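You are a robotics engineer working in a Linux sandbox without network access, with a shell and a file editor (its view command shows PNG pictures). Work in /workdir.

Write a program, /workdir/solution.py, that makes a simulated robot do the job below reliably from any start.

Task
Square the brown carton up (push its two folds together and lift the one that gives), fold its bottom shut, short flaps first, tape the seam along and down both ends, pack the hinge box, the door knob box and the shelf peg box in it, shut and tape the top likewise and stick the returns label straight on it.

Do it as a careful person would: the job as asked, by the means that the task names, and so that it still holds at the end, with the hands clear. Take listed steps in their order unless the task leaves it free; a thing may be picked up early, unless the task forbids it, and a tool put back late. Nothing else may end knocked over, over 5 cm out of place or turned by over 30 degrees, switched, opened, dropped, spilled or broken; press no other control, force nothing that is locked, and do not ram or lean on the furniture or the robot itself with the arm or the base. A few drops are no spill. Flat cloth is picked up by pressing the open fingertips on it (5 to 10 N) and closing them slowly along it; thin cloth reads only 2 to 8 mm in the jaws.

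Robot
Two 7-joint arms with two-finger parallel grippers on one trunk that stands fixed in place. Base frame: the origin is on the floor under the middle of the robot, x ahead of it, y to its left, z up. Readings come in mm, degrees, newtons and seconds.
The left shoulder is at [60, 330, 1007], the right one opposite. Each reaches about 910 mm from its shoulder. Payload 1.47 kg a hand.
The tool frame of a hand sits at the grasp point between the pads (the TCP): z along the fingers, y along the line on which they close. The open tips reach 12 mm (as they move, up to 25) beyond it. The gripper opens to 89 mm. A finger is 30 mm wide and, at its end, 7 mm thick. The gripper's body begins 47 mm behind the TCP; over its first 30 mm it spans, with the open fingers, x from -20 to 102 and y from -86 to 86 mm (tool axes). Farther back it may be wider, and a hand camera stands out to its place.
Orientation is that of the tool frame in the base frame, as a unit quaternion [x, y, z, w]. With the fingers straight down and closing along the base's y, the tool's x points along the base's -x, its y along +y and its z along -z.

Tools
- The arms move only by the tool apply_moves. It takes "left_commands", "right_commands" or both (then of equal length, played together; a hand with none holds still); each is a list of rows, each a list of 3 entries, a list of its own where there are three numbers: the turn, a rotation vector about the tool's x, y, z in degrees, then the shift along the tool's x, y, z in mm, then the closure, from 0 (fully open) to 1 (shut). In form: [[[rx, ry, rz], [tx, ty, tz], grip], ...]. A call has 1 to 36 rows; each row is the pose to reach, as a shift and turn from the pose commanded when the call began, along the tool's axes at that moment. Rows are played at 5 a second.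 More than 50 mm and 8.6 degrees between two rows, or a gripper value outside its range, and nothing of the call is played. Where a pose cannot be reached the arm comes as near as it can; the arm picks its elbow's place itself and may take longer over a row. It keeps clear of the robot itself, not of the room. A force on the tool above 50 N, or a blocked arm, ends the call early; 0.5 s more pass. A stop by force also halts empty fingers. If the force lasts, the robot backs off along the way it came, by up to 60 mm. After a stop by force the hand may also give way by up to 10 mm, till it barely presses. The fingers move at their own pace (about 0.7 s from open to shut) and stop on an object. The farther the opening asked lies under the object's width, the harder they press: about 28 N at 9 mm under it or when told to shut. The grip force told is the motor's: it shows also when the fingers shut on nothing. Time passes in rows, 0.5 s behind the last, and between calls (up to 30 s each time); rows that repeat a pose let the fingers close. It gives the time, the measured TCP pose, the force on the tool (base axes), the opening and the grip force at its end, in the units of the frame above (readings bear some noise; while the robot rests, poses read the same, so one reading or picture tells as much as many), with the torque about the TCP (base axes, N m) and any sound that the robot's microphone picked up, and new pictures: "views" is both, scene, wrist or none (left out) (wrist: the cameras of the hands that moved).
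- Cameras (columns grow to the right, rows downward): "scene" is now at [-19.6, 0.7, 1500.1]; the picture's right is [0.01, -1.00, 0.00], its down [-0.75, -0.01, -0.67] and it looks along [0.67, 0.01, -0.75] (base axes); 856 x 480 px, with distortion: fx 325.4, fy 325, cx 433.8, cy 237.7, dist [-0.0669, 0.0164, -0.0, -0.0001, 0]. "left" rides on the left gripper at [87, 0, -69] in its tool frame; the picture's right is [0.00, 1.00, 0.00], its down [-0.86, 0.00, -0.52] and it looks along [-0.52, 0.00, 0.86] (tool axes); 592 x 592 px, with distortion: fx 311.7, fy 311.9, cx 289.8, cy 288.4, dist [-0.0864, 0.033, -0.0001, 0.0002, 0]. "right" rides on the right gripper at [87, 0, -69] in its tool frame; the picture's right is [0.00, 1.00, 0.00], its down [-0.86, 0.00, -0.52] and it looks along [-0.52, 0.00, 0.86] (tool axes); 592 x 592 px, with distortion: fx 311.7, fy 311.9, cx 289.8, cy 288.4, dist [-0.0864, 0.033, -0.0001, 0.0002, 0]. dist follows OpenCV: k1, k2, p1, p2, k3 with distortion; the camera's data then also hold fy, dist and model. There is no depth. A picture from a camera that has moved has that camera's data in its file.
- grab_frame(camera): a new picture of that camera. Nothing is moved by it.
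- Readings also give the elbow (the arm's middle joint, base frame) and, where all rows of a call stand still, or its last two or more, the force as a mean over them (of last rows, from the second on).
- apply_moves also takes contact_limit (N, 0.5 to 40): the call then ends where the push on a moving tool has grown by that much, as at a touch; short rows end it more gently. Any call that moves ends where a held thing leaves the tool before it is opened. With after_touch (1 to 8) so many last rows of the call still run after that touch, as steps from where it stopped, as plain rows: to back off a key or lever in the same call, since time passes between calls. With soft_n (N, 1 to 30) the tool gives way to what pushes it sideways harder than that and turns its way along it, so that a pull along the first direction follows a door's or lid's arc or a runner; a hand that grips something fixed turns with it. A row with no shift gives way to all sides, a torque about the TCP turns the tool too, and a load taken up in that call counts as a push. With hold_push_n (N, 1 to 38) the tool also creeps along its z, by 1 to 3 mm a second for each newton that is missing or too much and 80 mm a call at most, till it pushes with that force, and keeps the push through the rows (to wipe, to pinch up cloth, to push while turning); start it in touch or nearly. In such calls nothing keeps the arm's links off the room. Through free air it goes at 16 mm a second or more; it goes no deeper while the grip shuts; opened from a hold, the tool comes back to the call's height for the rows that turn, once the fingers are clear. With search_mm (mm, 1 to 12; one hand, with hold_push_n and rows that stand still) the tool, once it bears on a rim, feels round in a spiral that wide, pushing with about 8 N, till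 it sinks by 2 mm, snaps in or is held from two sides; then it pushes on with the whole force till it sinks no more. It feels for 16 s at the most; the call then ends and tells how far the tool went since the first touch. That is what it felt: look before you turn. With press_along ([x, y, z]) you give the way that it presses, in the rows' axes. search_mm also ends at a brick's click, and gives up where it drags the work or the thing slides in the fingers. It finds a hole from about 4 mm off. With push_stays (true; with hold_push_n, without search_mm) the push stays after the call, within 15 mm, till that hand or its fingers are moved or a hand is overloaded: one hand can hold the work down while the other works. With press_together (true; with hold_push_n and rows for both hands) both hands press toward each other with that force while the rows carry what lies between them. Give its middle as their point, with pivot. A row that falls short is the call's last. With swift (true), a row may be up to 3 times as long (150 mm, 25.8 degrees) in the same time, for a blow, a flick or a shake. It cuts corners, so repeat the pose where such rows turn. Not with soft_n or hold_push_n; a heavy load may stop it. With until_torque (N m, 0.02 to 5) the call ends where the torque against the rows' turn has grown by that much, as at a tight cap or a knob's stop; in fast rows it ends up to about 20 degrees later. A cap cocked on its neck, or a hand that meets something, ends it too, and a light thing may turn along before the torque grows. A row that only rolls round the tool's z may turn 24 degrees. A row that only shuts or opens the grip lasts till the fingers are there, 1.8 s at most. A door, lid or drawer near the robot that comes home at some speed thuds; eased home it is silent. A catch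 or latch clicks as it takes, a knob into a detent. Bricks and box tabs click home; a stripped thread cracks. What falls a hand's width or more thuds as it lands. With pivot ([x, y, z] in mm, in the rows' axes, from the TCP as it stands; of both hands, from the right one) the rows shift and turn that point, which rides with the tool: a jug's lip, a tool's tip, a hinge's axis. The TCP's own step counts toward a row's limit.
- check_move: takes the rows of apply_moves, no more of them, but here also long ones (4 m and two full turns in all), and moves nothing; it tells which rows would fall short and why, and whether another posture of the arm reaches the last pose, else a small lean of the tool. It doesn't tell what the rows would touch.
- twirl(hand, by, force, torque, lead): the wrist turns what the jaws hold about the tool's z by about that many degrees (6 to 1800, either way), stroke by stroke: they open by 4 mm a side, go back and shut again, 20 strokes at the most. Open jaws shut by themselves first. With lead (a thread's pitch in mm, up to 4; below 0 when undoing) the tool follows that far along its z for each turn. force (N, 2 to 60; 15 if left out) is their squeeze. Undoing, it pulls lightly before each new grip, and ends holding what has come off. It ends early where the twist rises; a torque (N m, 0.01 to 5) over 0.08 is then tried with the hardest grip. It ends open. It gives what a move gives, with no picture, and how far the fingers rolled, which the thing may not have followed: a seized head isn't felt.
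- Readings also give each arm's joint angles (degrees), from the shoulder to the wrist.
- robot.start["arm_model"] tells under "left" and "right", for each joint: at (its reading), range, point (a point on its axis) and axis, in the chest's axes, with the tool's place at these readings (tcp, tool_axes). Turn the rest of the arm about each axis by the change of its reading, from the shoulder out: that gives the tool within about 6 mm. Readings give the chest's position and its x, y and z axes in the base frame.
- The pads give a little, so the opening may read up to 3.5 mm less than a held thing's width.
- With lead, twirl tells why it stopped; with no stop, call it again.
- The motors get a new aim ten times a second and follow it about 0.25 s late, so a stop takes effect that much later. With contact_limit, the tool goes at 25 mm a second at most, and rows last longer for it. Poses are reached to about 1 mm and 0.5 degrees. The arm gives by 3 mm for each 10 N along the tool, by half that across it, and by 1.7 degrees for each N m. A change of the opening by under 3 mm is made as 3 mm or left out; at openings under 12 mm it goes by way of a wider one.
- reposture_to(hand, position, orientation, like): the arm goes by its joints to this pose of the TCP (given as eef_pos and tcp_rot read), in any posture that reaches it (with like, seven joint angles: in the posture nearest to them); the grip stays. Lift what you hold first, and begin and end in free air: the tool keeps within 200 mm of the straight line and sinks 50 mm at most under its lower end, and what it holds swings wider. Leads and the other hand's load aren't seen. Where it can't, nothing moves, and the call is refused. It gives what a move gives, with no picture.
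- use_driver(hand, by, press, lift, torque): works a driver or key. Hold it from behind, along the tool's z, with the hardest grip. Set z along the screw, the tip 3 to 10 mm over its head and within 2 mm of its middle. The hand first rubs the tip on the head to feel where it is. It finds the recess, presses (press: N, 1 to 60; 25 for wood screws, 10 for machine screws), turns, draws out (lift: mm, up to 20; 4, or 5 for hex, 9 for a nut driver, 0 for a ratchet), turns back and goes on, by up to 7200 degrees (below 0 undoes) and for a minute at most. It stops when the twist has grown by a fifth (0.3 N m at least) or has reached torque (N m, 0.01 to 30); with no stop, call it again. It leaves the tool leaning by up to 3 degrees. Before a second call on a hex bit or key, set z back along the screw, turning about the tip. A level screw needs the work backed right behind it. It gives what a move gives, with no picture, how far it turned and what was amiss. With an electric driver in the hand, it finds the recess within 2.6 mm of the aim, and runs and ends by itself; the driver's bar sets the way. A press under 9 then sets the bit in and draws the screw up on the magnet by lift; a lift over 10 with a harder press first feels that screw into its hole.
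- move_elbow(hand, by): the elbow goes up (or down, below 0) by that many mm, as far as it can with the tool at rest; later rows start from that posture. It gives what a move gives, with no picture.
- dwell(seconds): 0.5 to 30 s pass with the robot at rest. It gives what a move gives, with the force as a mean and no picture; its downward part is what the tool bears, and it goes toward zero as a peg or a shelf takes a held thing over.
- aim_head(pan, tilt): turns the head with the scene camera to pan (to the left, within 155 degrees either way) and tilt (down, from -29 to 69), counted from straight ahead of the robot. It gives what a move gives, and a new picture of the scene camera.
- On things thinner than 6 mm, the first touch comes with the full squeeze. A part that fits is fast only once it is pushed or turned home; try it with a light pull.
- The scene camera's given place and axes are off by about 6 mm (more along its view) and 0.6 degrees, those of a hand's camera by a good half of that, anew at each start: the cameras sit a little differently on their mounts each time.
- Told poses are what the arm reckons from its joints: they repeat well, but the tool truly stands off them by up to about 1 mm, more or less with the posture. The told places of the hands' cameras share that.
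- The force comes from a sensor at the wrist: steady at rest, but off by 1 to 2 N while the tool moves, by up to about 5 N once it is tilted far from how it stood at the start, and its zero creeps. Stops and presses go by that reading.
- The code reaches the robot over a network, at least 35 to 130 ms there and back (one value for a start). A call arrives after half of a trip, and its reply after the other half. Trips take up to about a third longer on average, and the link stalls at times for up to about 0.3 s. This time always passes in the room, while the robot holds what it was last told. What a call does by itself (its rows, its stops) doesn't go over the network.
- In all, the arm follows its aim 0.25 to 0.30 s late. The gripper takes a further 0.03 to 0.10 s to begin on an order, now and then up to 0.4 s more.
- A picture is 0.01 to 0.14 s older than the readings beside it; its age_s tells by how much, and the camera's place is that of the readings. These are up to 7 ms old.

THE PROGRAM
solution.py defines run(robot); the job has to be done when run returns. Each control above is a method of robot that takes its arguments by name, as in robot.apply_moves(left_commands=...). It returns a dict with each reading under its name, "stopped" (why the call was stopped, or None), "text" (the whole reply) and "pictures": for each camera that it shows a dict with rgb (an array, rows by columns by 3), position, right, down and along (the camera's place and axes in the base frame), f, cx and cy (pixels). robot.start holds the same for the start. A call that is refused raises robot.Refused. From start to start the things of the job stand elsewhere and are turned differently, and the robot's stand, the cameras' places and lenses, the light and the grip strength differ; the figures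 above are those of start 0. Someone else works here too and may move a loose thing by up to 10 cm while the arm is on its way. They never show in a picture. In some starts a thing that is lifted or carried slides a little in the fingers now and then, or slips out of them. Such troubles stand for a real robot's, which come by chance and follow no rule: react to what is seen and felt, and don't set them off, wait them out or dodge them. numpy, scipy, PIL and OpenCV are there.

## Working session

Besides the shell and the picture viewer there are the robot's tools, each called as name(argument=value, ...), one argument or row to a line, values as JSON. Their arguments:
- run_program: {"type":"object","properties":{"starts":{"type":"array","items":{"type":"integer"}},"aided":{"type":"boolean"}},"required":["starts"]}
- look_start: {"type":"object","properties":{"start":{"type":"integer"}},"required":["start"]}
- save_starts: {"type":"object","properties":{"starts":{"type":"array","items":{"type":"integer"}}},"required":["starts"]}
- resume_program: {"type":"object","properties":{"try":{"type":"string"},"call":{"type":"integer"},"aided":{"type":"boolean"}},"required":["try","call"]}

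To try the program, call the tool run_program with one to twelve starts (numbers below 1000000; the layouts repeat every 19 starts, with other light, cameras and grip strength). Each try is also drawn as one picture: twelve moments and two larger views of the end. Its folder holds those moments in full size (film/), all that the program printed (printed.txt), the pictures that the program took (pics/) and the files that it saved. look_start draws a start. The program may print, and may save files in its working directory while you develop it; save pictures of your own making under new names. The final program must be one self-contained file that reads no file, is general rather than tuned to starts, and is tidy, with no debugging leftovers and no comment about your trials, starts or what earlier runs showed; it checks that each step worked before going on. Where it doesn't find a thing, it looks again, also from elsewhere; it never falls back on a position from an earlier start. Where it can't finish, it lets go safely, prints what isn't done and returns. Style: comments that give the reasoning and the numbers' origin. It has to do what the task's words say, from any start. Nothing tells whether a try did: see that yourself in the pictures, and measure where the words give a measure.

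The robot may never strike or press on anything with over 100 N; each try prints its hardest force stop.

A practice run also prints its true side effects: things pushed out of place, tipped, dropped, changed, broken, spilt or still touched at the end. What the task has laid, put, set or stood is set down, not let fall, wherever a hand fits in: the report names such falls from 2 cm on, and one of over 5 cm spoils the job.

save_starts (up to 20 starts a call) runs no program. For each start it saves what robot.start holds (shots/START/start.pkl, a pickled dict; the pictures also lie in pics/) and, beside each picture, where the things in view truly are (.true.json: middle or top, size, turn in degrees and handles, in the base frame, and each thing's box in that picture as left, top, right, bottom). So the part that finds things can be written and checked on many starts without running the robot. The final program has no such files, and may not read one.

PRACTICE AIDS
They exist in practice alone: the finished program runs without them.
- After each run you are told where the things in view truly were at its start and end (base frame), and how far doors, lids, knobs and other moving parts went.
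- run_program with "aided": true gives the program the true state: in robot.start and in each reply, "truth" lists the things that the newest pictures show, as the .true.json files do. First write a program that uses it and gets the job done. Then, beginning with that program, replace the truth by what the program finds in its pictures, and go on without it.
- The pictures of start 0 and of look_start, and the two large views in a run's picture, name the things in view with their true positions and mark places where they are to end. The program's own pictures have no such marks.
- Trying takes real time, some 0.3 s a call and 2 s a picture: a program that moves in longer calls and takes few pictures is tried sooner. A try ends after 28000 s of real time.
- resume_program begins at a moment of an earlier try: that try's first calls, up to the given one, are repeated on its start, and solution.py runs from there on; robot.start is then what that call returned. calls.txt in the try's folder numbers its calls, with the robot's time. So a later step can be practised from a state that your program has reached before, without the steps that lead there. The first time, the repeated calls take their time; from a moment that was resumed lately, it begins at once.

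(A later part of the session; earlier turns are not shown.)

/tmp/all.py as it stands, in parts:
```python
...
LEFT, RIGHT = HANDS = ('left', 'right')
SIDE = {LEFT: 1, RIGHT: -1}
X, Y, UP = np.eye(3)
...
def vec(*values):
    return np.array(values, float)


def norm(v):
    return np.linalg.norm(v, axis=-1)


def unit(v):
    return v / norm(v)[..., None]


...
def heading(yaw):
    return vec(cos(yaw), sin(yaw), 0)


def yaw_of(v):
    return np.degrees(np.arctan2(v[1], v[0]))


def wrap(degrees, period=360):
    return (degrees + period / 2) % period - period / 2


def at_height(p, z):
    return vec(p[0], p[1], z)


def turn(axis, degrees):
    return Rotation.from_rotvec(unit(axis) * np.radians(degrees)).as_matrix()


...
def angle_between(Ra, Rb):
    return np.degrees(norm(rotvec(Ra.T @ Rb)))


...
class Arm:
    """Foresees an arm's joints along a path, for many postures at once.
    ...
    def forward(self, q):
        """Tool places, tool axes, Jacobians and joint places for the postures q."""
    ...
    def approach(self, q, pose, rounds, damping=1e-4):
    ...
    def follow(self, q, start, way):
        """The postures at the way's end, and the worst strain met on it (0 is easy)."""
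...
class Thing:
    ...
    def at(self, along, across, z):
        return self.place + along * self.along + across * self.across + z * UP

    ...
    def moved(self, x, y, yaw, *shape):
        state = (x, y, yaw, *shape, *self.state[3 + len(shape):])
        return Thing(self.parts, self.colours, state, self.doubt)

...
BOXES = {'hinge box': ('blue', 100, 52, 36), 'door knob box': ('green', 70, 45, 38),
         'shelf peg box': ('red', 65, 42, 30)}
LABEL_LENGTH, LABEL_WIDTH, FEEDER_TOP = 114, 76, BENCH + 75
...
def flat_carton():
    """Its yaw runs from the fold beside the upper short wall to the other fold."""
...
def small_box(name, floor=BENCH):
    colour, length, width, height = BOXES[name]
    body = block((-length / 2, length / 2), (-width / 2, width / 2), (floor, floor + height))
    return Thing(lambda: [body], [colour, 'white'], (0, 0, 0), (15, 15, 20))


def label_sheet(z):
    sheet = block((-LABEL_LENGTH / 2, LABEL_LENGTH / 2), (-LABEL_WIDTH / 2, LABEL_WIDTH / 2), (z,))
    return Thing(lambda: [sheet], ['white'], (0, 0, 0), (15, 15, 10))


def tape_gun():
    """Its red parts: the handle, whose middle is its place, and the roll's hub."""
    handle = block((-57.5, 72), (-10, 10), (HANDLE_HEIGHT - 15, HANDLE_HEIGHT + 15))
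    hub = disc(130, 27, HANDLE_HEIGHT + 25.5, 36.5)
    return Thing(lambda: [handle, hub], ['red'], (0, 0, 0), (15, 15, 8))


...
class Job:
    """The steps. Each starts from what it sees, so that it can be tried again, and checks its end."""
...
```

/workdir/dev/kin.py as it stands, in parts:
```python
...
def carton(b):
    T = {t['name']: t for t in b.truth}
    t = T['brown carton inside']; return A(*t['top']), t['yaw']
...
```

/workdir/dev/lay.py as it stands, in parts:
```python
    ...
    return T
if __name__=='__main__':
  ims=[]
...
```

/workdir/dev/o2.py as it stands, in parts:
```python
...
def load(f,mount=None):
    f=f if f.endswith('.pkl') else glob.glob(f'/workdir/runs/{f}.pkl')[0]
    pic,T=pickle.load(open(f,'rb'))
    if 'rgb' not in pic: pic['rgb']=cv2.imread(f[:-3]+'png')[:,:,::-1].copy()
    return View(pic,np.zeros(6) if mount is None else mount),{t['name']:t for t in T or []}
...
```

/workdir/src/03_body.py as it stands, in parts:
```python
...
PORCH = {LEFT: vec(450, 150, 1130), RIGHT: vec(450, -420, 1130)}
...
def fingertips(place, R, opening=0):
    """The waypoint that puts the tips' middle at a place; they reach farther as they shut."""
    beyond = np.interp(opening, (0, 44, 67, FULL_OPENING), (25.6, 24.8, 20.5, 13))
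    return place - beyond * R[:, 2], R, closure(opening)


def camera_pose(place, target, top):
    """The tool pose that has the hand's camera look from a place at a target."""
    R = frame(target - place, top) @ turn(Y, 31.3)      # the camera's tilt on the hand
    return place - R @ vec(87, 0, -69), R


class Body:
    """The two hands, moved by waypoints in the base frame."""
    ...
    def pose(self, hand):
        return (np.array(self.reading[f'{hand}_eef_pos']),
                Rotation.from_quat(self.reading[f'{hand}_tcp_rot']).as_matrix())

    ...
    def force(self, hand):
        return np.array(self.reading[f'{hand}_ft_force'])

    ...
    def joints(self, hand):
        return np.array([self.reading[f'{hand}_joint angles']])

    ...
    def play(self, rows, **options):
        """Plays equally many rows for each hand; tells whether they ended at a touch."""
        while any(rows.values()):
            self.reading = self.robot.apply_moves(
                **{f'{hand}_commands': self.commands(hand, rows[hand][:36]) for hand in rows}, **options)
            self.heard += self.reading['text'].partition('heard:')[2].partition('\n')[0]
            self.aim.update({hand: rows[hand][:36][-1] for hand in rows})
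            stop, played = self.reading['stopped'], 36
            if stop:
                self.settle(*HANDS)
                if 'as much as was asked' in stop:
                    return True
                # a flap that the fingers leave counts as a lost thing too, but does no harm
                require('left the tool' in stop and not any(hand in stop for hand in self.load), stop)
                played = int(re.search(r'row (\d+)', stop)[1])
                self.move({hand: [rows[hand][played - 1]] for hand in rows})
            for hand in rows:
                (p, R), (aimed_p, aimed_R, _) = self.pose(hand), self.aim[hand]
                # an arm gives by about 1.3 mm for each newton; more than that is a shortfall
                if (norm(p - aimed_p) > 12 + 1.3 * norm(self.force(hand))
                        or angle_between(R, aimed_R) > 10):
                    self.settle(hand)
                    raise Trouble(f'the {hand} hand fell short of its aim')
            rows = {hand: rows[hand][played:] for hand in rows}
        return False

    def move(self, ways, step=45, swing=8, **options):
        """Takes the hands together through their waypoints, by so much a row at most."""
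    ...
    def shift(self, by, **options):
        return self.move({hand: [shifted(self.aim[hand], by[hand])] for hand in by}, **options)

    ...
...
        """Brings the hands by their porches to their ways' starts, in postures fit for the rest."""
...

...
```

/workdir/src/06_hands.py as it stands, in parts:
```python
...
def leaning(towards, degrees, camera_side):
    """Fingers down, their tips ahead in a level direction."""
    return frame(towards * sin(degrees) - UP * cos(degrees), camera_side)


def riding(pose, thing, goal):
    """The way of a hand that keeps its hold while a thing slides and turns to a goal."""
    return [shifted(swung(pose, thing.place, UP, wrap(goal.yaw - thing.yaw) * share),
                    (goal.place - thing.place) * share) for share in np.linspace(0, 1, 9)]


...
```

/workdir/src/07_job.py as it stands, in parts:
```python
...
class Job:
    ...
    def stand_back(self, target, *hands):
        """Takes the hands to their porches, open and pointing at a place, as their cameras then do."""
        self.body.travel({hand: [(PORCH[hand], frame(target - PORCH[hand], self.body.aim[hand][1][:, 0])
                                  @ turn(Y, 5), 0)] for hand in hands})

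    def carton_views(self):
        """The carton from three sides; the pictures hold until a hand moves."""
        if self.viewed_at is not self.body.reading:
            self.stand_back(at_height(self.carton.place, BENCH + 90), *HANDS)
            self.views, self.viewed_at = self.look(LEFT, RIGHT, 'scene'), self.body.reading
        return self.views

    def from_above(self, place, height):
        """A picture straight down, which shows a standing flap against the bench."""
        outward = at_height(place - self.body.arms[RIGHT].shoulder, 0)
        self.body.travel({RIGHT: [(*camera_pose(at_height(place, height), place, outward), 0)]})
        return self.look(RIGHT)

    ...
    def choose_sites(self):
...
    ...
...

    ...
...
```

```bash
        """The wishes suit the arms best: folds to the left and right, seam towards the left arm."""
        def choose(site, wish, yaws, more=()):
            return site.choose(wish, yaws, self.fixtures() + list(more), self.bench, self.body.arms)

        before_label = self.label.put([patch((-210, -100), (-55, 55))])     # the hand that takes it
        self.sites = {'squaring': choose(squaring_site(), self.carton.state, range(-100, -49, 6)),
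                      'shearing': choose(shearing_site(), (605, -170, -80), range(-90, -59, 10)),
                      'taping': choose(taping_site(), (605, -170, -35), (-35,), before_label),
                      'packing': choose(packing_site(), (590, -130, 0), (0,))}

    # ------------------------------------------------------------ moves that several steps share

    def come_down(self, ways, height):
        """Brings the hands over their ways' starts and gently down to them."""
        self.body.travel({hand: [shifted(way[0], height * UP), *way] for hand, way in ways.items()})
        touched = self.body.move({hand: way[:1] for hand, way in ways.items()}, step=15, contact_limit=5)
        require(not touched, 'the fingers met something on their way down')

    def rise(self, height, *hands):
        """Up, and a little towards the shoulders, since the reach shortens with the height."""
        self.body.shift({hand: height * UP - 0.15 * height * unit(
            at_height(self.body.aim[hand][0] - self.body.arms[hand].shoulder, 0)) for hand in hands}, step=30)

    def holds(self, widths, *hands):
        return all(widths[0] < self.body.width(hand) < widths[1] for hand in hands)

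    def pinch(self, ways):
        """Takes upright flaps from above; gives the ways with the fingers shut."""
        self.come_down({hand: [(*way[0][:2], closure(40)), *way] for hand, way in ways.items()}, 55)
        self.body.grip(0, *ways)
        require(self.holds(CARD, *ways), 'the fingers missed a flap')

    def unpinch(self, *hands):
        self.body.grip(30, *hands)
        self.rise(70, *hands)

    def let_go(self):
        """After trouble: puts the gun back, sets a box down, frees the fingers and rises."""
        body = self.body
        body.settle(*HANDS)
        if LEFT in body.load and body.width(LEFT) > 30:
            body.shift({LEFT: (BENCH - body.aim[LEFT][0][2]) * UP}, step=5, contact_limit=2)
        body.load.pop(LEFT, None)
        for hand in HANDS:
            if hand not in body.load:
                body.grip(min(FULL_OPENING, body.width(hand) + 16), hand)
            self.rise(np.clip(1030 + 100 * (hand in body.load) - body.aim[hand][0][2], 0, 200), hand)
        if RIGHT in body.load:
            self.return_gun()

    # ------------------------------------------------------------ the small boxes

    def others(self, name):
        return [part for other, box in self.boxes.items() if other != name for part in box.corners()]

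    def take_box(self, name, camera_side):
        """Gives the middle of the box's foot in the tool's frame."""
        body, width = self.body, BOXES[name][2]

        def grasp_now():
            box, room = self.boxes[name], room_round(self.fixtures() + self.others(name))
            along = max((0, -7, 7, -14, 14), key=lambda along: min(
                10, least(room, box.put([patch((along - 17, along + 17), (-width / 2 - 35, width / 2 + 35))]))[0]))
            return box_grasp(box, name, camera_side, along)

        grasp = grasp_now()
        body.travel({LEFT: [shifted(grasp, 170 * UP), grasp]})
        camera_side = grasp[1][:, 0]
        for _ in range(9):
            self.boxes[name] = self.find_again(self.boxes[name], self.look(LEFT), self.fixtures())
            grasp = grasp_now()
            off = body.aim[LEFT][0] - grasp[0]
            if norm(off[:2]) > (7 if off[2] < 10 else 20) or angle_between(body.aim[LEFT][1], grasp[1]) > 10:
                body.go(LEFT, shifted(body.aim[LEFT], (130 - off[2]) * UP), shifted(grasp, 130 * UP))
            elif off[2] > 70:
                body.go(LEFT, shifted(grasp, 55 * UP), step=25)
            elif off[2] > 10:
                body.go(LEFT, shifted(grasp, 22 * UP), grasp, step=15, contact_limit=4)
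            else:
                break
        require(off[2] < 10, 'the fingers found no way down beside it')
        body.grip(width - 6, LEFT)      # light enough for a card box
        require(self.holds((width - 4.5, width + 3), LEFT), 'it is not between the fingers')
        place, R = body.pose(LEFT)
        body.load[LEFT] = R.T @ (at_height(self.boxes[name].place, BENCH) - place)
        away = unit(self.boxes[name].place - self.label.place)       # from under the label's free end
        body.go(LEFT, shifted(grasp[:2], 10 * UP), shifted(grasp[:2], 30 * UP + 15 * away), step=10)
        self.rise(140, LEFT)
        return body.load[LEFT]

    def set_box_down(self, name, pose):
        """From 22 over its place, more than it can have slid in the fingers, down to a touch."""
        body = self.body
        body.go(LEFT, shifted(pose, 22 * UP), step=20)
        require(body.go(LEFT, shifted(pose, -12 * UP), step=3, contact_limit=1.5), 'it came to rest on nothing')
        del body.load[LEFT]
        body.grip(BOXES[name][2] + 7, LEFT)
        body.shift({LEFT: -35 * body.aim[LEFT][1][:, 2]}, step=10)

    def clear_the_way(self):
        """Moves aside the boxes that lie where the carton and the hands need room."""
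        needed = [part for site in self.sites.values() for part in site.corners()] + self.carton.corners()
        for name in BOXES:
            if least(room_round(needed), self.boxes[name].corners())[0] > 12:
                continue
            box = self.boxes[name]
            site = parking_site().choose(box.state, box.yaw + vec(0, -30, 30, -60, 60, 90),
                                         needed + self.fixtures() + self.others(name), self.bench, self.body.arms)
            foot = self.take_box(name, X - Y)
            R = turn(UP, wrap(site.yaw - self.boxes[name].yaw, 180)) @ self.body.aim[LEFT][1]
            pose = at_height(site.place, BENCH) - R @ foot, R
            self.body.go(LEFT, shifted(pose, 160 * UP))
            self.set_box_down(name, pose)
            self.rise(110, LEFT)
            self.boxes[name] = self.find_again(box.moved(*site.state), self.look(LEFT), self.fixtures())
            require(is_at(self.boxes[name], site, 25, 181), f'the {name} is not where it was put')

    def pack(self, name, along, floor):
        """Lays a box across the carton; the hand tilts so that its body stays over the middle."""
        body, carton = self.body, self.see_carton()
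        foot = self.take_box(name, -carton.across)
        R = turn(carton.across, -9 * np.sign(along)) @ leaning(-carton.across, 6, -carton.across)
        pose = carton.at(along, 6, floor) - R @ foot, R
        over = carton.at(0, 12, 950), leaning(-carton.across, 15, -carton.across)
        way = [over, (at_height(pose[0], 850), R), pose]
        body.travel({LEFT: way})
        body.go(LEFT, way[1], step=20)
        self.set_box_down(name, pose)
        body.go(LEFT, over)
        packed = carton.moved(*carton.at(along, 6, 0)[:2], carton.yaw + 90)
        face = [packed.at(s, t, floor + BOXES[name][3]) for s in range(-30, 31, 6) for t in range(-18, 19, 6)]
        require(self.look(LEFT)[0].shows(BOXES[name][0], face).mean() > 0.1, 'it is not seen in the carton')
        del self.boxes[name]

    # ------------------------------------------------------------ making up the carton

    def drag_flat(self, site):
        """Slides the flat carton under the open fingertips, by a sixth of a turn at most."""
        body, flat = self.body, self.carton
        goal = flat.moved(*site.place[:2], flat.yaw + np.clip(wrap(site.yaw - flat.yaw), -60, 60))
        R = frame(-UP, flat.across * np.sign(flat.across[0]))
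        over = fingertips(flat.at(30, 0, BENCH + 22), R, FULL_OPENING)
        self.come_down({RIGHT: riding(over, flat, goal)}, 80)
        body.press(RIGHT, 8, body.force(RIGHT))
        body.go(RIGHT, *riding(body.aim[RIGHT], flat, goal), step=10, swing=3)
        self.rise(80, RIGHT)
        self.carton = goal

    def square_up(self):
        body, site = self.body, self.sites['squaring']
        for _ in range(5):
            flat = self.see_carton()
            if len(flat.state) > 3 or is_at(flat, site, 18, 8):
                break
            self.drag_flat(site)
        tips = {hand: flat.at(-SIDE[hand] * (FLAT_HALF + 19), 0, BENCH + 17) for hand in HANDS}
        ways = squaring_ways(flat, *[at_height(tips[hand], BENCH + 4) for hand in HANDS])
        self.come_down({hand: [fingertips(tips[hand], way[0][1]), *way] for hand, way in ways.items()}, 90)
        # The left tips stand on the bench. The right ones stay 8.5 over it, where they meet the
        # upper wall's edge, and push the carton against the left ones.
        for hand, lift in ((LEFT, 0.5), (RIGHT, 8.5)):
            body.shift({hand: -24 * UP}, step=1.5, contact_limit=2)
            require(abs(body.tip(hand)[2] - BENCH) < 4.5, 'the fingertips did not reach the bench')
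            body.shift({hand: lift * UP})
        body.shift({LEFT: 13 * flat.along}, step=3)
        require(body.shift({RIGHT: -35 * flat.along}, step=3, contact_limit=3), 'no fold was felt')
        ways = squaring_ways(flat, body.tip(LEFT), body.tip(RIGHT))
        body.move({hand: way + way[:-6:-1] for hand, way in ways.items()}, step=3, swing=3)
        body.shift({LEFT: -8 * flat.along, RIGHT: 30 * flat.along - 20 * UP}, step=6)
        body.shift({LEFT: -20 * flat.along + 60 * UP, RIGHT: 20 * flat.along + 30 * UP}, step=15)
        self.rise(130, *HANDS)
        self.carton = lying_tube(flat.at(-35, 0, 0), flat.yaw, 40)
        tube = self.see_carton(flat)
        require(len(tube.state) > 3 and tube.state[3] > 22, 'the carton has not opened')

    def stand_up(self):
        """Lifts the upper wall's near flap, so that the carton comes to stand on its far flaps."""
        body, tube, site = self.body, self.see_carton(), self.sites['shearing']
        skew = tube.state[3]
        height = SHORT * sin(skew) + 4
        # slantwise from the left, and from above, which keeps the wrist off the bench
        level = frame(tube.across * cos(39) + tube.along * sin(39), tube.along)
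        start = tube.at(SHORT * cos(skew) - 80, -121, BENCH + height), turn(tube.along, -22) @ level
        way = []
        for angle in range(10, 91, 5):      # 248 from the pinch to the far flaps' edges
            place = start[0] + (site.at(-80, 77, 0) - start[0]) * angle / 90
            z = BENCH + 248 * sin(angle) + height * cos(angle) + 15 * sin(angle) ** 0.5
            way.append((at_height(place, z), turn(UP, wrap(site.yaw - tube.yaw) * angle / 90)
                        @ turn(tube.along, -max(angle, 22)) @ level))
        before = (*shifted(start, -60 * start[1][:, 2]), closure(36))
        self.come_down({LEFT: [before, start, *way]}, 100)
        require(not body.go(LEFT, start, step=15, contact_limit=4), "the fingers met the flap's edge")
        body.go(LEFT, (*shifted(start, 16 * UP), 1), step=5)
        body.grip(0, LEFT)
        require(self.holds(CARD, LEFT), 'the fingers missed the flap')
        body.go(LEFT, *way, step=20)
        require(self.holds(CARD, LEFT), 'the flap slipped out')
        body.shift({LEFT: -24 * UP}, step=3, contact_limit=2)
        self.unpinch(LEFT)
        self.carton = standing_carton(self.rim, site.at(0, 77, 0) - 77 * heading(site.yaw + skew), site.yaw, skew)
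        require(len(self.see_carton(tube).state) > 4, 'the carton does not stand')

    def shear(self):
        """Leans the walls over the other way by as much as they spring back, till they stay square."""
        body, carton = self.body, self.see_carton()
        skew = carton.state[3]
        far = at_height(carton.place + 77 * heading(carton.yaw + skew), BENCH + 228)

        def near(angle):
            return fingertips(far - 154 * heading(carton.yaw + angle) + 55 * carton.along,
                              leaning(-carton.along, 30, -carton.along))

        hold = fingertips(far - 64 * carton.along, leaning(carton.along, 39, carton.along))
        if abs(skew - 90) > 5:
            beyond = 150 if skew < 90 else 40
            way = [near(angle) for angle in np.r_[np.linspace(skew, beyond, 20), np.linspace(beyond, 90, 10)]]
            self.pinch({LEFT: [hold], RIGHT: way})
            body.go(RIGHT, *way, step=15)
            self.unpinch(*HANDS)
            self.carton = standing_carton(self.rim, far - 77 * carton.across, carton.yaw)
            skew = self.see_carton().state[3]
        require(abs(skew - 90) < 8, 'the carton is not square')

    def bring_to_taping(self):
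        """Slides it by its short flaps, turned short by the 6 degrees that folding turns it on."""
        carton, site = self.see_carton(), self.sites['taping']
        goal = carton.moved(*site.place[:2], site.yaw - 5)
        ways = {hand: riding(fingertips(carton.at(-SIDE[hand] * 112, 0, self.rim + 45),
                                        leaning(-SIDE[hand] * carton.across, lean, -SIDE[hand] * carton.across)),
                             carton, goal) for hand, lean in ((LEFT, 14), (RIGHT, 6))}
        self.pinch(ways)
        self.body.move(ways, step=20, swing=5)
        self.unpinch(*HANDS)
        self.carton = goal
        require(is_at(self.see_carton(), goal, 25, 10), 'the carton has not come along')

    def fold_short_flaps(self):
        carton = self.see_carton()
        ways = {hand: short_flap_way(carton, self.rim, hand) for hand in HANDS}
        self.come_down(ways, 45)
        self.body.move(ways, step=15)
        self.rise(self.rim + 150 - self.body.aim[LEFT][0][2], *HANDS)
        self.expect(flaps=(95, 95, *carton.state[6:]))
        carton = self.see_carton(views=self.carton_views() + self.from_above(carton.place, self.rim + 300))
        rivals = [carton.moved(*carton.state[:4], *short, *carton.state[6:]) for short in ((0, 95), (95, 0))]
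        require(min(self.see_carton(*rivals, views=self.views + self.look(RIGHT)).state[4:6]) > 60,
                'a short flap still stands')

    # ------------------------------------------------------------ taping

    def take_gun(self):
        """Gives the tool's pose in the gun's frame."""
        body = self.body

        def grasp():
            axes = turn(UP, self.gun.yaw)
            return self.gun.at(0, 0, HANDLE_HEIGHT) + axes @ GUN_GRIP[0], axes @ GUN_GRIP[1], closure(53)

        body.travel({RIGHT: [shifted(grasp(), 170 * UP), grasp()]})
        for _ in range(7):
            self.gun = self.find_again(self.gun, self.look(RIGHT), [])
            off = body.aim[RIGHT][0] - grasp()[0]
            if norm(off[:2]) > 12:
                body.go(RIGHT, shifted(body.aim[RIGHT], (150 - off[2]) * UP), shifted(grasp(), 150 * UP))
            elif off[2] > 70:
                body.go(RIGHT, shifted(grasp(), 55 * UP), step=25)
            else:
                break
        body.go(RIGHT, shifted(grasp(), 22 * UP), shifted(grasp(), -8 * UP), step=3, contact_limit=2)
        require(norm(body.pose(RIGHT)[0] - grasp()[0]) < 7, 'the palm did not meet the handle')
        body.grip(0, RIGHT)
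        require(self.holds((18, 25), RIGHT), 'the handle is not between the fingers')
        self.gun_rest, body.load[RIGHT] = body.pose(RIGHT), GUN_LOAD
        place = turn(UP, -self.gun.yaw) @ (self.gun_rest[0] - self.gun.at(0, 0, HANDLE_HEIGHT))
        return place * (1, 0, 1), GUN_GRIP[1]

    def return_gun(self):
        body, rest = self.body, self.gun_rest
        body.travel({RIGHT: [shifted(rest, 200 * UP), rest]})
        body.go(RIGHT, shifted(rest, 40 * UP), step=25)
        body.go(RIGHT, shifted(rest, -6 * UP), step=3, contact_limit=3)
        del body.load[RIGHT]
        body.grip(53, RIGHT)
        body.shift({RIGHT: 170 * UP}, step=30)

    def shut_and_tape(self):
        body, carton, top = self.body, self.see_carton(), self.rim + 2
        ways = long_flap_ways(carton, self.rim)
        self.come_down(ways, 60 - min(0, *carton.state[6:]) * 0.6)
        unloaded = body.force(LEFT)
        body.move(ways, step=15)
        body.shift({RIGHT: 100 * UP - 60 * carton.across})
        body.press(LEFT, 12, unloaded)
        self.expect(carton.moved(*carton.place[:2], carton.yaw + 4), flaps=SHUT)
        self.stand_back(at_height(carton.place, top - 40), RIGHT)
        views = self.look(RIGHT, 'scene') + self.from_above(carton.at(130, -30, 0), top + 290)
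        carton = self.see_carton(views=views)
        require(min(carton.state[6:]) > 75, 'the long flaps are not down')

        grip = self.take_gun()
        body.press(LEFT, 12, unloaded)      # a touch of one hand takes the push out of both
        body.shift({RIGHT: 50 * UP}, step=8)
        body.shift({RIGHT: 200 * UP}, step=25)

        def track(*points):
            return with_gun(grip, carton, top, points)

        # The end walls' faces lie at 114 and the roller's radius is 14, so at 116 it presses on them.
        down = track((190, 90, 30), (150, 20, 15), (140, -LEG, 8))
        far_end = track((116, -LEG, 8), (116, -3, 8), (115, 1, 12), (113, 3, 16), (90, 3, 20), (50, 3, 25))
        seam = track((0, 4, 30), (-50, 4, 40), (-100, 4, 45), (-114, 4, 48), (-122, 4, 50), (-129, -1, 51),
                     (-131, -6, 52), (-131, -15, 52), (-122, -17, 52), (-122, -LEG, 52), (-150, -LEG, 52))
        tear_off = track((-200, -40, 52), (-235, 0, 52), (-235, 80, 45))
        body.travel({RIGHT: down + far_end + seam + tear_off})
        body.go(RIGHT, *down, step=15, swing=4)
        body.go(RIGHT, *far_end, step=5)
        # The tape now holds the flaps; the left hand makes way, and holds the carton against the pull.
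        body.shift({LEFT: 70 * UP - 10 * carton.along + 20 * carton.across})
        R = frame(0.3 * carton.along - carton.across - 1.1 * UP, -carton.along)
        self.come_down({LEFT: [fingertips(carton.at(-30, 58, top + 18), R)]}, 50)
        body.press(LEFT, 11, body.force(LEFT))
        body.go(RIGHT, *seam, step=5)
        body.go(RIGHT, *tear_off, step=10)
        body.shift({LEFT: 120 * UP + 50 * carton.across})
        self.stand_back(at_height(carton.place, top - 40), LEFT)
        self.return_gun()
        self.check_tape(top)

    def check_tape(self, top):
        ajar = self.carton.moved(*self.carton.state[:6], 40, 40)
        carton = self.see_carton(ajar)
        require(min(carton.state[6:]) > 75, 'the flaps have sprung open')
        far_wall = carton.at(114, 0, top - 40)
        pose = camera_pose(far_wall + 80 * carton.along - 145 * carton.across + 115 * UP, far_wall, UP)
        views = list(self.views)
        self.body.travel({RIGHT: [shifted(pose, 100 * UP), pose]})
        self.body.go(RIGHT, pose)
        behind = self.look(RIGHT)
        self.rise(100, RIGHT)
        strips = {'along the seam': (views, [carton.at(s, 0, top) for s in range(-105, 106, 10)]),
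                  'down the near end': (views, [carton.at(-114, 0, top - z) for z in range(6, 31, 4)]),
                  'down the far end': (behind, [carton.at(114, 0, top - z) for z in range(6, 31, 4)])}
        for where, (seen_in, points) in strips.items():
            require(max(view.shows('tape', points).mean() for view in seen_in) > 0.6, f'no tape is seen {where}')

    # ------------------------------------------------------------ the other way up

    def turn_over(self):
        """Between the hands' open fingertips it is turned along x, lifted and rolled end over end."""
        body, carton, site = self.body, self.see_carton(), self.sites['packing']
        middle = at_height(carton.place, BENCH + 112)       # just over the lower flaps' hinges
        aloft = at_height(site.place, BENCH + 212)

        def turning(hand, yaw, gap=0):      # one fingertip, 51 from the middle, pushes it round
            shift = SIDE[hand] * (51 * (X - heading(yaw)) + (79 + gap) * heading(yaw + 90))
            return on_wall(middle + shift, hand, 45, half=0)

        ways = {hand: [turning(hand, carton.yaw, 25), *[turning(hand, yaw) for yaw in np.linspace(carton.yaw, 0, 8)],
                       on_wall(middle, hand, 45), on_wall(middle + 100 * UP, hand, 45),
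                       *[on_wall(aloft, hand, raised) for raised in np.linspace(45, 0, 9)],
                       *[on_wall(aloft, hand, 0, turn(Y, roll) @ UP) for roll in range(6, 181, 6)],
                       *[on_wall(aloft, hand, raised, -UP) for raised in np.linspace(-5, -65, 11)],
                       on_wall(aloft - 125 * UP, hand, -65, -UP)] for hand in HANDS}
        self.come_down(ways, 130)
        body.move({hand: way[1:10] for hand, way in ways.items()}, step=6)
        body.move({hand: way[10:] for hand, way in ways.items()}, step=25)
        body.shift({hand: -22 * UP for hand in HANDS}, step=4)
        body.shift({hand: 20 * SIDE[hand] * Y for hand in HANDS}, step=7)
        self.rise(170, *HANDS)
        self.rim = TOP_RIM
        self.expect(site, 90, UPRIGHT)
        self.see_carton()

    def spread_long_flaps(self):
        """Bent out by 102 they stay at about 45, which leaves the gripper room."""
        carton, ways = self.see_carton(), {}
        for hand, now in zip(HANDS, carton.state[6:]):
            out = SIDE[hand] * carton.across
            ways[hand] = [pushing(carton.at(0, SIDE[hand] * 77, self.rim + 2) + 55 * (UP * cos(fold) - out * sin(fold)),
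                                  -out * cos(fold) - UP * sin(fold), leaning(-out, 20, out))
                          for fold in np.r_[np.linspace(now + 16, -102, 14), np.linspace(-90, -20, 7)]]
        self.come_down(ways, 50)
        self.body.move(ways, step=15)
        self.rise(100, *HANDS)
        self.expect(flaps=(*carton.state[4:6], -45, -45))
        require(max(self.see_carton(carton).state[6:]) < -25, 'the flaps have not stayed apart')

    # ------------------------------------------------------------ the label

    def stick_label(self):
        """Takes it by its free end, sets its far end down and lays it back along the seam."""
        body, carton, top = self.body, self.see_carton(), self.rim + 2
        R = label_grip(carton.along, 45)

        def over(along, height, opening=0):
            return fingertips(carton.at(along, -34, top + height), R, opening)

        def grasp():
            return fingertips(self.label.at(-43, 0, FEEDER_TOP), label_grip(self.label.along, 25), 30)

        # 97 from the fingertips to the far end, which stays where it first touches
        laying = [over(0, 150), over(0, 95), over(0, 78), *[over(57 - 97 * cos(a), 97 * sin(a)) for a in (40, 25, 12)]]
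        body.travel({LEFT: [shifted(grasp(), -60 * self.label.along + 150 * UP), grasp(), *laying]})
        self.label = self.find_again(self.label, self.look(LEFT, 'scene'), [])
        self.label.state[2] = wrap(self.label.yaw, 180)
        pose, ahead = grasp(), self.label.along
        body.go(LEFT, shifted(pose, -60 * ahead + 15 * UP), step=25)
        require(not body.go(LEFT, shifted(pose, -25 * ahead), pose, step=8, contact_limit=4), 'the fingers met the feeder')
        body.grip(0, LEFT)
        require(self.holds((0.4, 3), LEFT), 'the label is not between the fingers')
        body.go(LEFT, *[shifted(pose[:2], along * ahead + height * UP)      # peels it off its liner
                        for along, height in ((0, 10), (8, 30), (25, 60), (30, 100), (0, 180))], step=10)
        body.go(LEFT, laying[0], step=25)
        body.go(LEFT, *laying[1:], step=6)
        body.go(LEFT, over(-40, 14, 14), step=3)
        body.grip(14, LEFT)
        body.go(LEFT, over(-70, 15, 14), step=3)
        body.go(LEFT, over(-110, 80, 14), step=10)

    def press_label(self):
        body, carton, top = self.body, self.see_carton(), self.rim + 2
        label = label_sheet(top).moved(*carton.at(0, -34, 0)[:2], carton.yaw)
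        label = self.find_again(label, self.views, self.fixtures())
        require(is_at(label, carton, 60, 181) and abs(wrap(label.yaw - carton.yaw, 180)) < 6,
                'the label does not lie straight on the carton')
        along = label.along * np.sign(label.along @ carton.along)
        dabs = [fingertips(at_height(label.place, top + 14) + s * along, leaning(along, 8, along), 40)
                for s in (42, 14, -14, -42)]
        self.come_down({RIGHT: dabs}, 80)
        for dab in dabs:
            body.go(RIGHT, dab)
            body.shift({RIGHT: -24 * UP}, step=3, contact_limit=5)
            body.go(RIGHT, dab)
        self.rise(80, RIGHT)
        self.carton_views()

    def steps(self):
        def closing(end):
            return [(f'turning the carton to shut its {end}', self.bring_to_taping),
                    (f"folding the {end}'s short flaps", self.fold_short_flaps),
                    (f'shutting and taping the {end}', self.shut_and_tape)]

        # Two boxes lie side by side on the short flaps, 9 over the bench; the third lies on them.
        return [('finding the things', self.survey),
                ('clearing room for the carton', self.clear_the_way),
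                ('squaring the carton up', self.square_up),
                ('standing it up', self.stand_up),
                ('setting its walls square', self.shear),
                *closing('bottom'),
                ('turning it over', self.turn_over),
                ('spreading its flaps', self.spread_long_flaps),
                ('packing the hinge box', lambda: self.pack('hinge box', -33, BENCH + 9)),
                ('packing the door knob box', lambda: self.pack('door knob box', 33, BENCH + 9)),
                ('packing the shelf peg box', lambda: self.pack('shelf peg box', 0, BENCH + 45)),
                *closing('top'),
                ('sticking the label on', self.stick_label),
                ('pressing the label down', self.press_label)]


def attempt(robot, text, action):
    try:
        action()
        return True
    except (Trouble, robot.Refused) as trouble:
        print(f'Trouble in {text}: {trouble}')
        return False


def run(robot):
    job = Job(robot)
    steps = job.steps()
    for index, (text, step) in enumerate(steps):
        for _ in range(3):
            if attempt(robot, text, step):
                break
            attempt(robot, 'letting go', job.let_go)
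        else:
            print('Not done:', '; '.join(text for text, _ in steps[index:]))
            return
    print('The carton is packed, taped and labelled.')
E
python3 - <<'E'
import re
f='/workdir/src/03_body.py'; s=open(f).read()
s=s.replace('''    def force(self, hand):''','''    def tip(self, hand):
        """The middle of the shut fingers' tips."""
        place, R = self.pose(hand)
        return place + 25.6 * R[:, 2]

    def force(self, hand):''')
old=s[s.index('    def travel('):s.index('    def change_posture')]
new='''    def press(self, hand, newtons, unloaded):
        """Lowers a hand till it bears down that hard, counted from its reading in free air."""
        for _ in range(12):
            lack = newtons - (self.force(hand) - unloaded)[2]
            if abs(lack) < 2:
                return
            self.shift({hand: -np.clip(lack / 1.8, -5, 5) * UP})    # about 1.8 N for each mm
        raise Trouble(f'nothing bears the {hand} hand')

    def travel(self, ways):
        """Brings the hands by their porches to their ways' starts, in postures fit for the rest."""
        def porch(hand, R):     # the wrist keeps its distance from the chest, and a load from the carton
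            return PORCH[hand] + 100 * max(0, R[0, 2]) * X + 70 * (hand == RIGHT in self.load) * UP, R

        self.move({hand: [porch(hand, self.aim[hand][1])] for hand in ways})
        for hand, way in ways.items():
            self.change_posture(hand, porch(hand, way[0][1]), way)
        self.move({hand: [porch(hand, way[0][1]), way[0]] for hand, way in ways.items()})
        self.settle(*ways)

'''
s=s.replace(old,new)
old=s[s.index('        arm, now = self.arms[hand], self.joints(hand)'):s.index('        for share in np.linspace(0, 1, 13)')]
new='''        def twist(q):
            return q[:, :6] ** 2 @ (1, 1, 1, 0, 1, 0) / 200 ** 2

        arm, now = self.arms[hand], self.joints(hand)
        as_it_is = (arm.follow(now, self.aim[hand], [pose, *way])[1] + np.maximum(0, twist(now) - 0.35))[0]
        if as_it_is < 0.3:
            return
        goals = arm.postures(pose)
        cost = arm.follow(goals, pose, way)[1] + np.abs(goals - now).sum(1) / 1000 + twist(goals)
'''
s=s.replace(old,new)
open(f,'w').write(s)
E
cat src/0*.py > /tmp/all.py; python3 -m pyflakes /tmp/all.py 2>&1 | head; wc -l /tmp/all.py
```

```text
python3.13: No module named pyflakes
1455 /tmp/all.py
```

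```bash
cd /workdir; python3 - <<'E'
import pickle
d=pickle.load(open('dev/lay0.pkl','rb')); print(type(d[0]), d[0] if isinstance(d[0],dict) else d[0], d[1].shape, d[2])
E
cat > dev/mock.py <<'E'
exec(open('/workdir/dev/o2.py').read())
class Fake:
    class Refused(Exception): pass
    def __init__(s, start):
        s.start=dict(start); s.arm={h:Arm(start,h) for h in HANDS}; s.q={h:np.array([start[h+'_joint angles']],float) for h in HANDS}
        s.cmd={h:(np.array(start[h+'_eef_pos']),Rotation.from_quat(start[h+'_tcp_rot']).as_matrix()) for h in HANDS}; s.w={h:88.8 for h in HANDS}; s.n=0; s.rows=0; s.reset(); s.trace=[]
    def reset(s): s.worst={h:(0,'') for h in HANDS}; s.hops={h:0 for h in HANDS}
    def rep(s):
        r={'text':'','stopped':None}; s.n+=1
        for h in HANDS:
            p,R,_,_=s.arm[h].forward(s.q[h]); r[h+'_eef_pos']=p[0]; r[h+'_tcp_rot']=Rotation.from_matrix(R[0]).as_quat(); r[h+'_ft_force']=np.zeros(3); r[h+'_width']=s.w[h]; r[h+'_joint angles']=s.q[h][0]
        return r
    def apply_moves(s,**kw):
        for h in HANDS:
            if h+'_commands' not in kw: continue
            p0,R0=s.cmd[h]; a=s.arm[h]
            for rv,t,g in kw[h+'_commands']:
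                assert -1e-9<=g<=1,g
                pose=(p0+R0@t,R0@Rotation.from_rotvec(rv,degrees=True).as_matrix()); s.rows+=1
                assert norm(pose[0]-s.cmd[h][0])<50 and angle_between(pose[1],s.cmd[h][1])<8.6,(norm(pose[0]-s.cmd[h][0]),angle_between(pose[1],s.cmd[h][1]))
                q,miss,JJ,pts=a.approach(s.q[h],pose,4); s.q[h]=q; s.cmd[h]=pose; s.w[h]=88.8*(1-g)
                room=np.minimum(q-a.low,a.high-q).min(); ag=np.sqrt(abs(np.linalg.eigvalsh(JJ)[0,0])); el=pts[0,3]-a.shoulder
                c={'miss':max(0,miss[0]-1)*2,'lim':max(0,15-room)/5,'sing':max(0,.16-ag)*20,'low':max(0,60-el[2])/40,'in':max(0,-90-a.side*el[1])/30}
                if sum(c.values())>s.worst[h][0]:
                    f=sys._getframe()
                    while not isinstance(f.f_locals.get('self'),Job) or f.f_code.co_name in ('rise','come_down','pinch','unpinch'): f=f.f_back
                    s.worst[h]=(sum(c.values()),f"{max(c,key=c.get)}@{f.f_code.co_name}+{f.f_lineno-f.f_code.co_firstlineno} p={pose[0].round().astype(int)} q={q[0].round().astype(int)}")
        return s.rep()
    def reposture_to(s,hand,position,like,orientation):
        s.q[hand]=np.array([like]); s.cmd[hand]=(np.array(position),Rotation.from_quat(orientation).as_matrix()); s.hops[hand]+=1; return s.rep()
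def require(c,t): pass
Job.look=lambda s,*c:[]
Job.see_carton=lambda s,*r,views=None:(views is not None or s.carton_views(), s.carton)[1]
Job.find_again=lambda s,t,v,k:t
Body.press=lambda *a:None
class Dummy:
    def shows(s,*a): return np.ones(1)
Job.look=lambda s,*c:[Dummy()]
def mock(L,limit=1.0):
    st=pickle.load(open(f'/workdir/shots/{L}/start.pkl','rb')); r=Fake(st); j=Job(r)
    S,j.bench,_=pickle.load(open(f'/workdir/dev/lay{L}.pkl','rb'))
    j.gun=tape_gun().moved(*S['gun']); j.label=label_sheet(FEEDER_TOP).moved(*S['label'][:2],wrap(S['label'][2],180)); f=S['flat']
    j.carton=flat_carton().moved(*f[:2],wrap(f[2]+90,180)-90); j.boxes={n:small_box(n).moved(*S[n]) for n in BOXES}; j.choose_sites()
    j.body.travel({h:[(*camera_pose(vec(570,150 if h==LEFT else -420,1190),vec(577,142 if h==LEFT else -428,1090),heading(-50)),0)] for h in HANDS}); j.stand_back(vec(620,-150,720),*HANDS)
    for t,step in j.steps()[1:]:
        r.reset()
        try: step()
        except Trouble as e: print(L,t,'TROUBLE',e); print('   ',r.worst); break
        for h in HANDS:
            if r.worst[h][0]>limit: print(L,t[:28],h[0],f'{r.worst[h][0]:.1f}',r.worst[h][1])
    print(L,'calls',r.n,'rows',r.rows)
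if __name__=='__main__':
    for L in sys.argv[2:]: t=time.time(); mock(int(L),float(sys.argv[1])); print('  cpu',round(time.time()-t))
E
export OMP_NUM_THREADS=1 OPENBLAS_NUM_THREADS=1; python3 dev/mock.py 1 0
```

```text
<class 'dict'> {'gun': array([ 570.97673727, -589.42133643,    9.69781065]), 'flat': array([ 627.83075853, -231.04596873,  -90.22750811]), 'label': array([791.41270082,  57.53923274, -31.63759999]), 'hinge box': array([ 529.71857255,  106.26321633, -142.16085246]), 'door knob box': array([532.97436667, 223.22382241, -60.87543966]), 'shelf peg box': array([667.48268089, 103.82857025, -18.91192707])} (28221, 3) {'L': array([ 1.00149075,  5.18724083, -1.5901029 , -0.05878096, -0.14054817,
        0.14116744]), 'R': array([ 3.63539222,  2.73134713,  2.7757395 ,  0.01917354,  0.04018293,
       -0.14590966]), 'S': array([  0.63256199,  -0.01644292, -13.44772077,   0.15043686,
         0.25277079,   0.10065554])}Traceback (most recent call last):
  File "/workdir/dev/mock.py", line 53, in <module>
    for L in sys.argv[2:]: t=time.time(); mock(int(L),float(sys.argv[1])); print('  cpu',round(time.time()-t))
                                          ~~~~^^^^^^^^^^^^^^^^^^^^^^^^^^^
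  File "/workdir/dev/mock.py", line 44, in mock
    j.body.travel({h:[(*camera_pose(vec(570,150 if h==LEFT else -420,1190),vec(577,142 if h==LEFT else -428,1090),heading(-50)),0)] for h in HANDS}); j.stand_back(vec(620,-150,720),*HANDS)
    ~~~~~~~~~~~~~^^^^^^^^^^^^^^^^^^^^^^^^^^^^^^^^^^^^^^^^^^^^^^^^^^^^^^^^^^^^^^^^^^^^^^^^^^^^^^^^^^^^^^^^^^^^^^^^^^^^^^^^^^^^^^^^^^^^^^^^^^^^^^^^^^^
  File "<string>", line 125, in travel
  File "<string>", line 100, in move
  File "<string>", line 68, in play
  File "/workdir/dev/mock.py", line 26, in apply_moves
    while not isinstance(f.f_locals.get('self'),Job) or f.f_code.co_name in ('rise','come_down','pinch','unpinch'): f=f.f_back
                         ^^^^^^^^^^
AttributeError: 'NoneType' object has no attribute 'f_locals'
```

```bash
cd /workdir; sed -i "s/while not isinstance(f.f_locals.get('self'),Job) or f.f_code.co_name in ('rise','come_down','pinch','unpinch'): f=f.f_back/while f.f_back and (not isinstance(f.f_locals.get('self'),Job) or f.f_code.co_name in ('rise','come_down','pinch','unpinch')): f=f.f_back/" dev/mock.py; export OMP_NUM_THREADS=1 OPENBLAS_NUM_THREADS=1; python3 dev/mock.py 1 0
```

```text
0 squaring the carton up l 53.5 miss@stand_back+2 p=[ 450  150 1130] q=[ -43  -22   46  106   33   89 -175]
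0 standing it up l 3.3 in@stand_up+16 p=[ 507 -230  820] q=[  36   65   32   99   18  -60 -111]
0 turning the carton to shut its bottom TROUBLE the left hand fell short of its aim
    {'left': (np.float64(73.98480818259287), 'miss@bring_to_taping+7 p=[ 592  -59 1022] q=[  32   65   32    6  -21  119 -130]'), 'right': (0, '')}
0 calls 61 rows 714
  cpu 2
```

```bash
cd /workdir; python3 - <<'E'
f='/workdir/src/03_body.py'; s=open(f).read()
s=s.replace('''        self.move({hand: [porch(hand, self.aim[hand][1])] for hand in ways})
''','''        def home(hand):         # the tool turns with the arm, so the wrist winds no farther
            place, R, _ = self.aim[hand]
            swing = yaw_of(self.outward(hand, PORCH[hand])) - yaw_of(self.outward(hand, place))
            return porch(hand, turn(UP, swing) @ R)

        self.move({hand: [home(hand)] for hand in ways})
''')
s=s.replace('''    def force(self, hand):''','''    def outward(self, hand, place):
        """The level direction from a shoulder to a place."""
        return unit(at_height(place - self.arms[hand].shoulder, 0))

    def force(self, hand):''')
open(f,'w').write(s)
f='/workdir/src/07_job.py'; s=open(f).read()
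s=s.replace('''        outward = at_height(place - self.body.arms[RIGHT].shoulder, 0)
        self.body.travel({RIGHT: [(*camera_pose(at_height(place, height), place, outward), 0)]})
''','''        pose = camera_pose(at_height(place, height), place, self.body.outward(RIGHT, place))
        self.body.travel({RIGHT: [(*pose, 0)]})
''')
s=s.replace('''        self.body.shift({hand: height * UP - 0.15 * height * unit(
            at_height(self.body.aim[hand][0] - self.body.arms[hand].shoulder, 0)) for hand in hands}, step=30)
''','''        self.body.shift({hand: height * (UP - 0.15 * self.body.outward(hand, self.body.aim[hand][0]))
                         for hand in hands}, step=30)
''')
old=s[s.index("        ways = {hand: riding(fingertips(carton.at(-SIDE[hand] * 112"):s.index("        self.pinch(ways)\n        self.body.move(ways, step=20, swing=5)")]
s=s.replace(old,'''        ways = {}
        for hand in HANDS:      # the fingers lean away from the shoulder, which lengthens the reach
            place = carton.at(-SIDE[hand] * 112, 0, self.rim + 45)
            lean = 20 * self.body.outward(hand, place) @ carton.across
            ways[hand] = riding(fingertips(place, leaning(carton.across, lean, -SIDE[hand] * carton.across)),
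                                carton, goal)
''')
open(f,'w').write(s)
E
export OMP_NUM_THREADS=1 OPENBLAS_NUM_THREADS=1; python3 dev/mock.py 1 0
```

```text
0 squaring the carton up l 2.7 lim@stand_back+2 p=[ 455  150 1130] q=[ -46  -25   47  107   36   88 -173]
0 standing it up l 3.3 in@stand_up+16 p=[ 507 -230  820] q=[  36   65   32   99   18  -60 -111]
0 folding the bottom's short f l 4.7 in@fold_short_flaps+4 p=[ 542 -117  872] q=[-100  -50  126   83   44   62  159]
0 shutting and taping the bott l 4.0 in@shut_and_tape+5 p=[ 545 -115  920] q=[-96 -41 125  89  41  54 159]
0 shutting and taping the bott r 4.2 in@return_gun+2 p=[ 504 -420 1200] q=[-61 -51  45 132   1  36 163]
0 packing the shelf peg box l 1.3 miss@stand_back+2 p=[ 490   83 1085] q=[-48 -12  66 105  25  74 -66]
0 folding the top's short flap l 5.0 in@fold_short_flaps+4 p=[ 542 -117  798] q=[-104  -53  134   85   45   52  158]
0 shutting and taping the top TROUBLE the left hand fell short of its aim
    {'left': (np.float64(175.11870590967692), 'miss@shut_and_tape+34 p=[ 492   89 1077] q=[ 82 -14 -47 113 -13  62 175]'), 'right': (np.float64(0.8545640845054148), 'sing@shut_and_tape+30 p=[ 606 -163 1024] q=[ 41  -4 -20 131  51   7  88]')}
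0 calls 296 rows 2733
  cpu 5
```

```bash
cd /workdir; cat > /tmp/d.py <<'E'
import sys; __name__='x'
exec(open('/workdir/dev/mock.py').read())
_cp=Body.change_posture
def cp(b,hand,pose,way):
    q0=b.joints(hand)[0]; s0=b.arms[hand].follow(b.joints(hand), b.aim[hand], [pose, *way])[1][0]; _cp(b,hand,pose,way)
    st=b.arms[hand].follow(b.joints(hand), b.aim[hand], [pose, *way])[1][0]
    f=sys._getframe(2)
    if f.f_code.co_name in('come_down','stand_back'): f=f.f_back
    if hand==sys.argv[2]: print(f.f_code.co_name[:14],q0.round().astype(int),f'{s0:.1f}', *((b.joints(hand)[0].round().astype(int),f'{st:.1f}') if (q0!=b.joints(hand)[0]).any() else ()))
Body.change_posture=cp
mock(int(sys.argv[1]),99)
E
export OMP_NUM_THREADS=1 OPENBLAS_NUM_THREADS=1; python3 /tmp/d.py 0 left | sed 's/  */ /g'
```

```text
mock [ 39 -8 -13 99 -2 89 -150] 0.0
mock [ 24 -25 -9 127 26 52 -53] 0.0
carton_views [ 27 -27 -13 131 35 47 -56] 0.0
square_up [ 33 -29 -22 135 51 44 -72] 153.9 [ -22 -14 37 102 15 87 -167] 1.3
carton_views [ -46 -25 47 107 36 88 -173] 204.0 [ 65 -39 -45 132 13 44 -161] 0.3
stand_up [ 65 -39 -45 132 13 44 -161] 1132.1 [-18 -11 12 138 -76 -48 -21] 3.3
carton_views [ 38 -25 -23 124 26 58 -66] 0.0
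pinch [ 41 -30 -24 134 31 40 -77] 1.5 [ 11 -20 -4 120 38 71 -83] 0.0
carton_views [ 12 -22 -3 123 37 64 -74] 0.0
pinch [ 16 -26 -8 132 52 53 -94] 2.0 [ -30 -22 46 108 10 75 -156] 0.7
carton_views [-24 -9 50 97 -7 90 -85] 1.3 [ 19 -24 -11 128 45 58 -161] 0.3
fold_short_fla [ 19 -24 -11 128 45 58 -161] 194.0 [-51 -22 61 98 19 92 148] 4.7
carton_views [-37 -29 46 113 26 71 161] 0.0
carton_views [-23 -26 24 125 55 69 124] 0.0
shut_and_tape [-23 -26 24 125 55 69 124] 136.1 [-44 -30 49 110 32 79 140] 4.0
shut_and_tape [-37 -27 46 111 24 75 161] 2.4 [ 11 -6 -8 105 41 94 149] 0.5
shut_and_tape [ 10 -11 -7 111 42 88 155] 0.0
carton_views [ 10 -24 -4 129 49 59 144] 0.0
carton_views [ 9 -24 -2 127 44 61 149] 0.0
turn_over [ 10 -24 -2 127 44 61 149] 1884.5 [ 0 -17 1 118 46 81 -97] 0.0
carton_views [ 13 -17 0 113 24 76 107] 0.0
spread_long_fl [ 15 -25 -3 127 34 54 90] 0.2
carton_views [ 13 -16 2 111 19 77 112] 0.0
take_box [ 16 -25 -4 127 34 54 89] 274.6 [ 17 -6 5 96 6 93 -121] 0.0
pack [ 16 -6 5 96 6 93 -120] 2.3 [-43 -21 47 105 30 89 -88] 0.8
carton_views [-45 -25 48 107 33 86 -75] 0.1
take_box [ -32 -29 29 128 64 72 -116] 30.2 [-11 -13 28 103 10 84 -44] 0.0
pack [-12 -13 29 103 11 85 -58] 1.6 [-43 -21 47 105 30 89 -88] 0.7
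carton_views [-45 -25 48 107 33 86 -75] 0.1
take_box [ -32 -29 29 128 64 72 -116] 4.0 [-10 -14 29 104 7 82 0] 0.0
pack [-16 -15 34 104 9 82 -6] 1.5 [-43 -21 47 105 30 89 -88] 0.6
carton_views [-45 -25 48 107 33 86 -75] 0.1
pinch [ -32 -29 29 128 64 72 -116] 3.4 [-16 -15 28 106 21 85 -80] 0.0
carton_views [ -40 -13 48 99 24 93 -104] 0.0
fold_short_fla [ -31 -27 27 127 64 74 -152] 248.9 [-48 -19 59 99 17 92 150] 5.0
carton_views [-34 -28 44 113 24 70 163] 0.0
carton_views [-20 -26 22 125 53 68 125] 0.0
shut_and_tape [-20 -26 22 125 54 68 125] 92.3 [ 72 -24 -40 112 -14 72 175] 4.1
0 shutting and taping the top TROUBLE the left hand fell short of its aim
 {'left': (np.float64(175.11870590967692), 'miss@shut_and_tape+34 p=[ 492 89 1077] q=[ 82 -14 -47 113 -13 62 175]'), 'right': (np.float64(0.8545640845054148), 'sing@shut_and_tape+30 p=[ 606 -163 1024] q=[ 41 -4 -20 131 51 7 88]')}
0 calls 296 rows 2733
```

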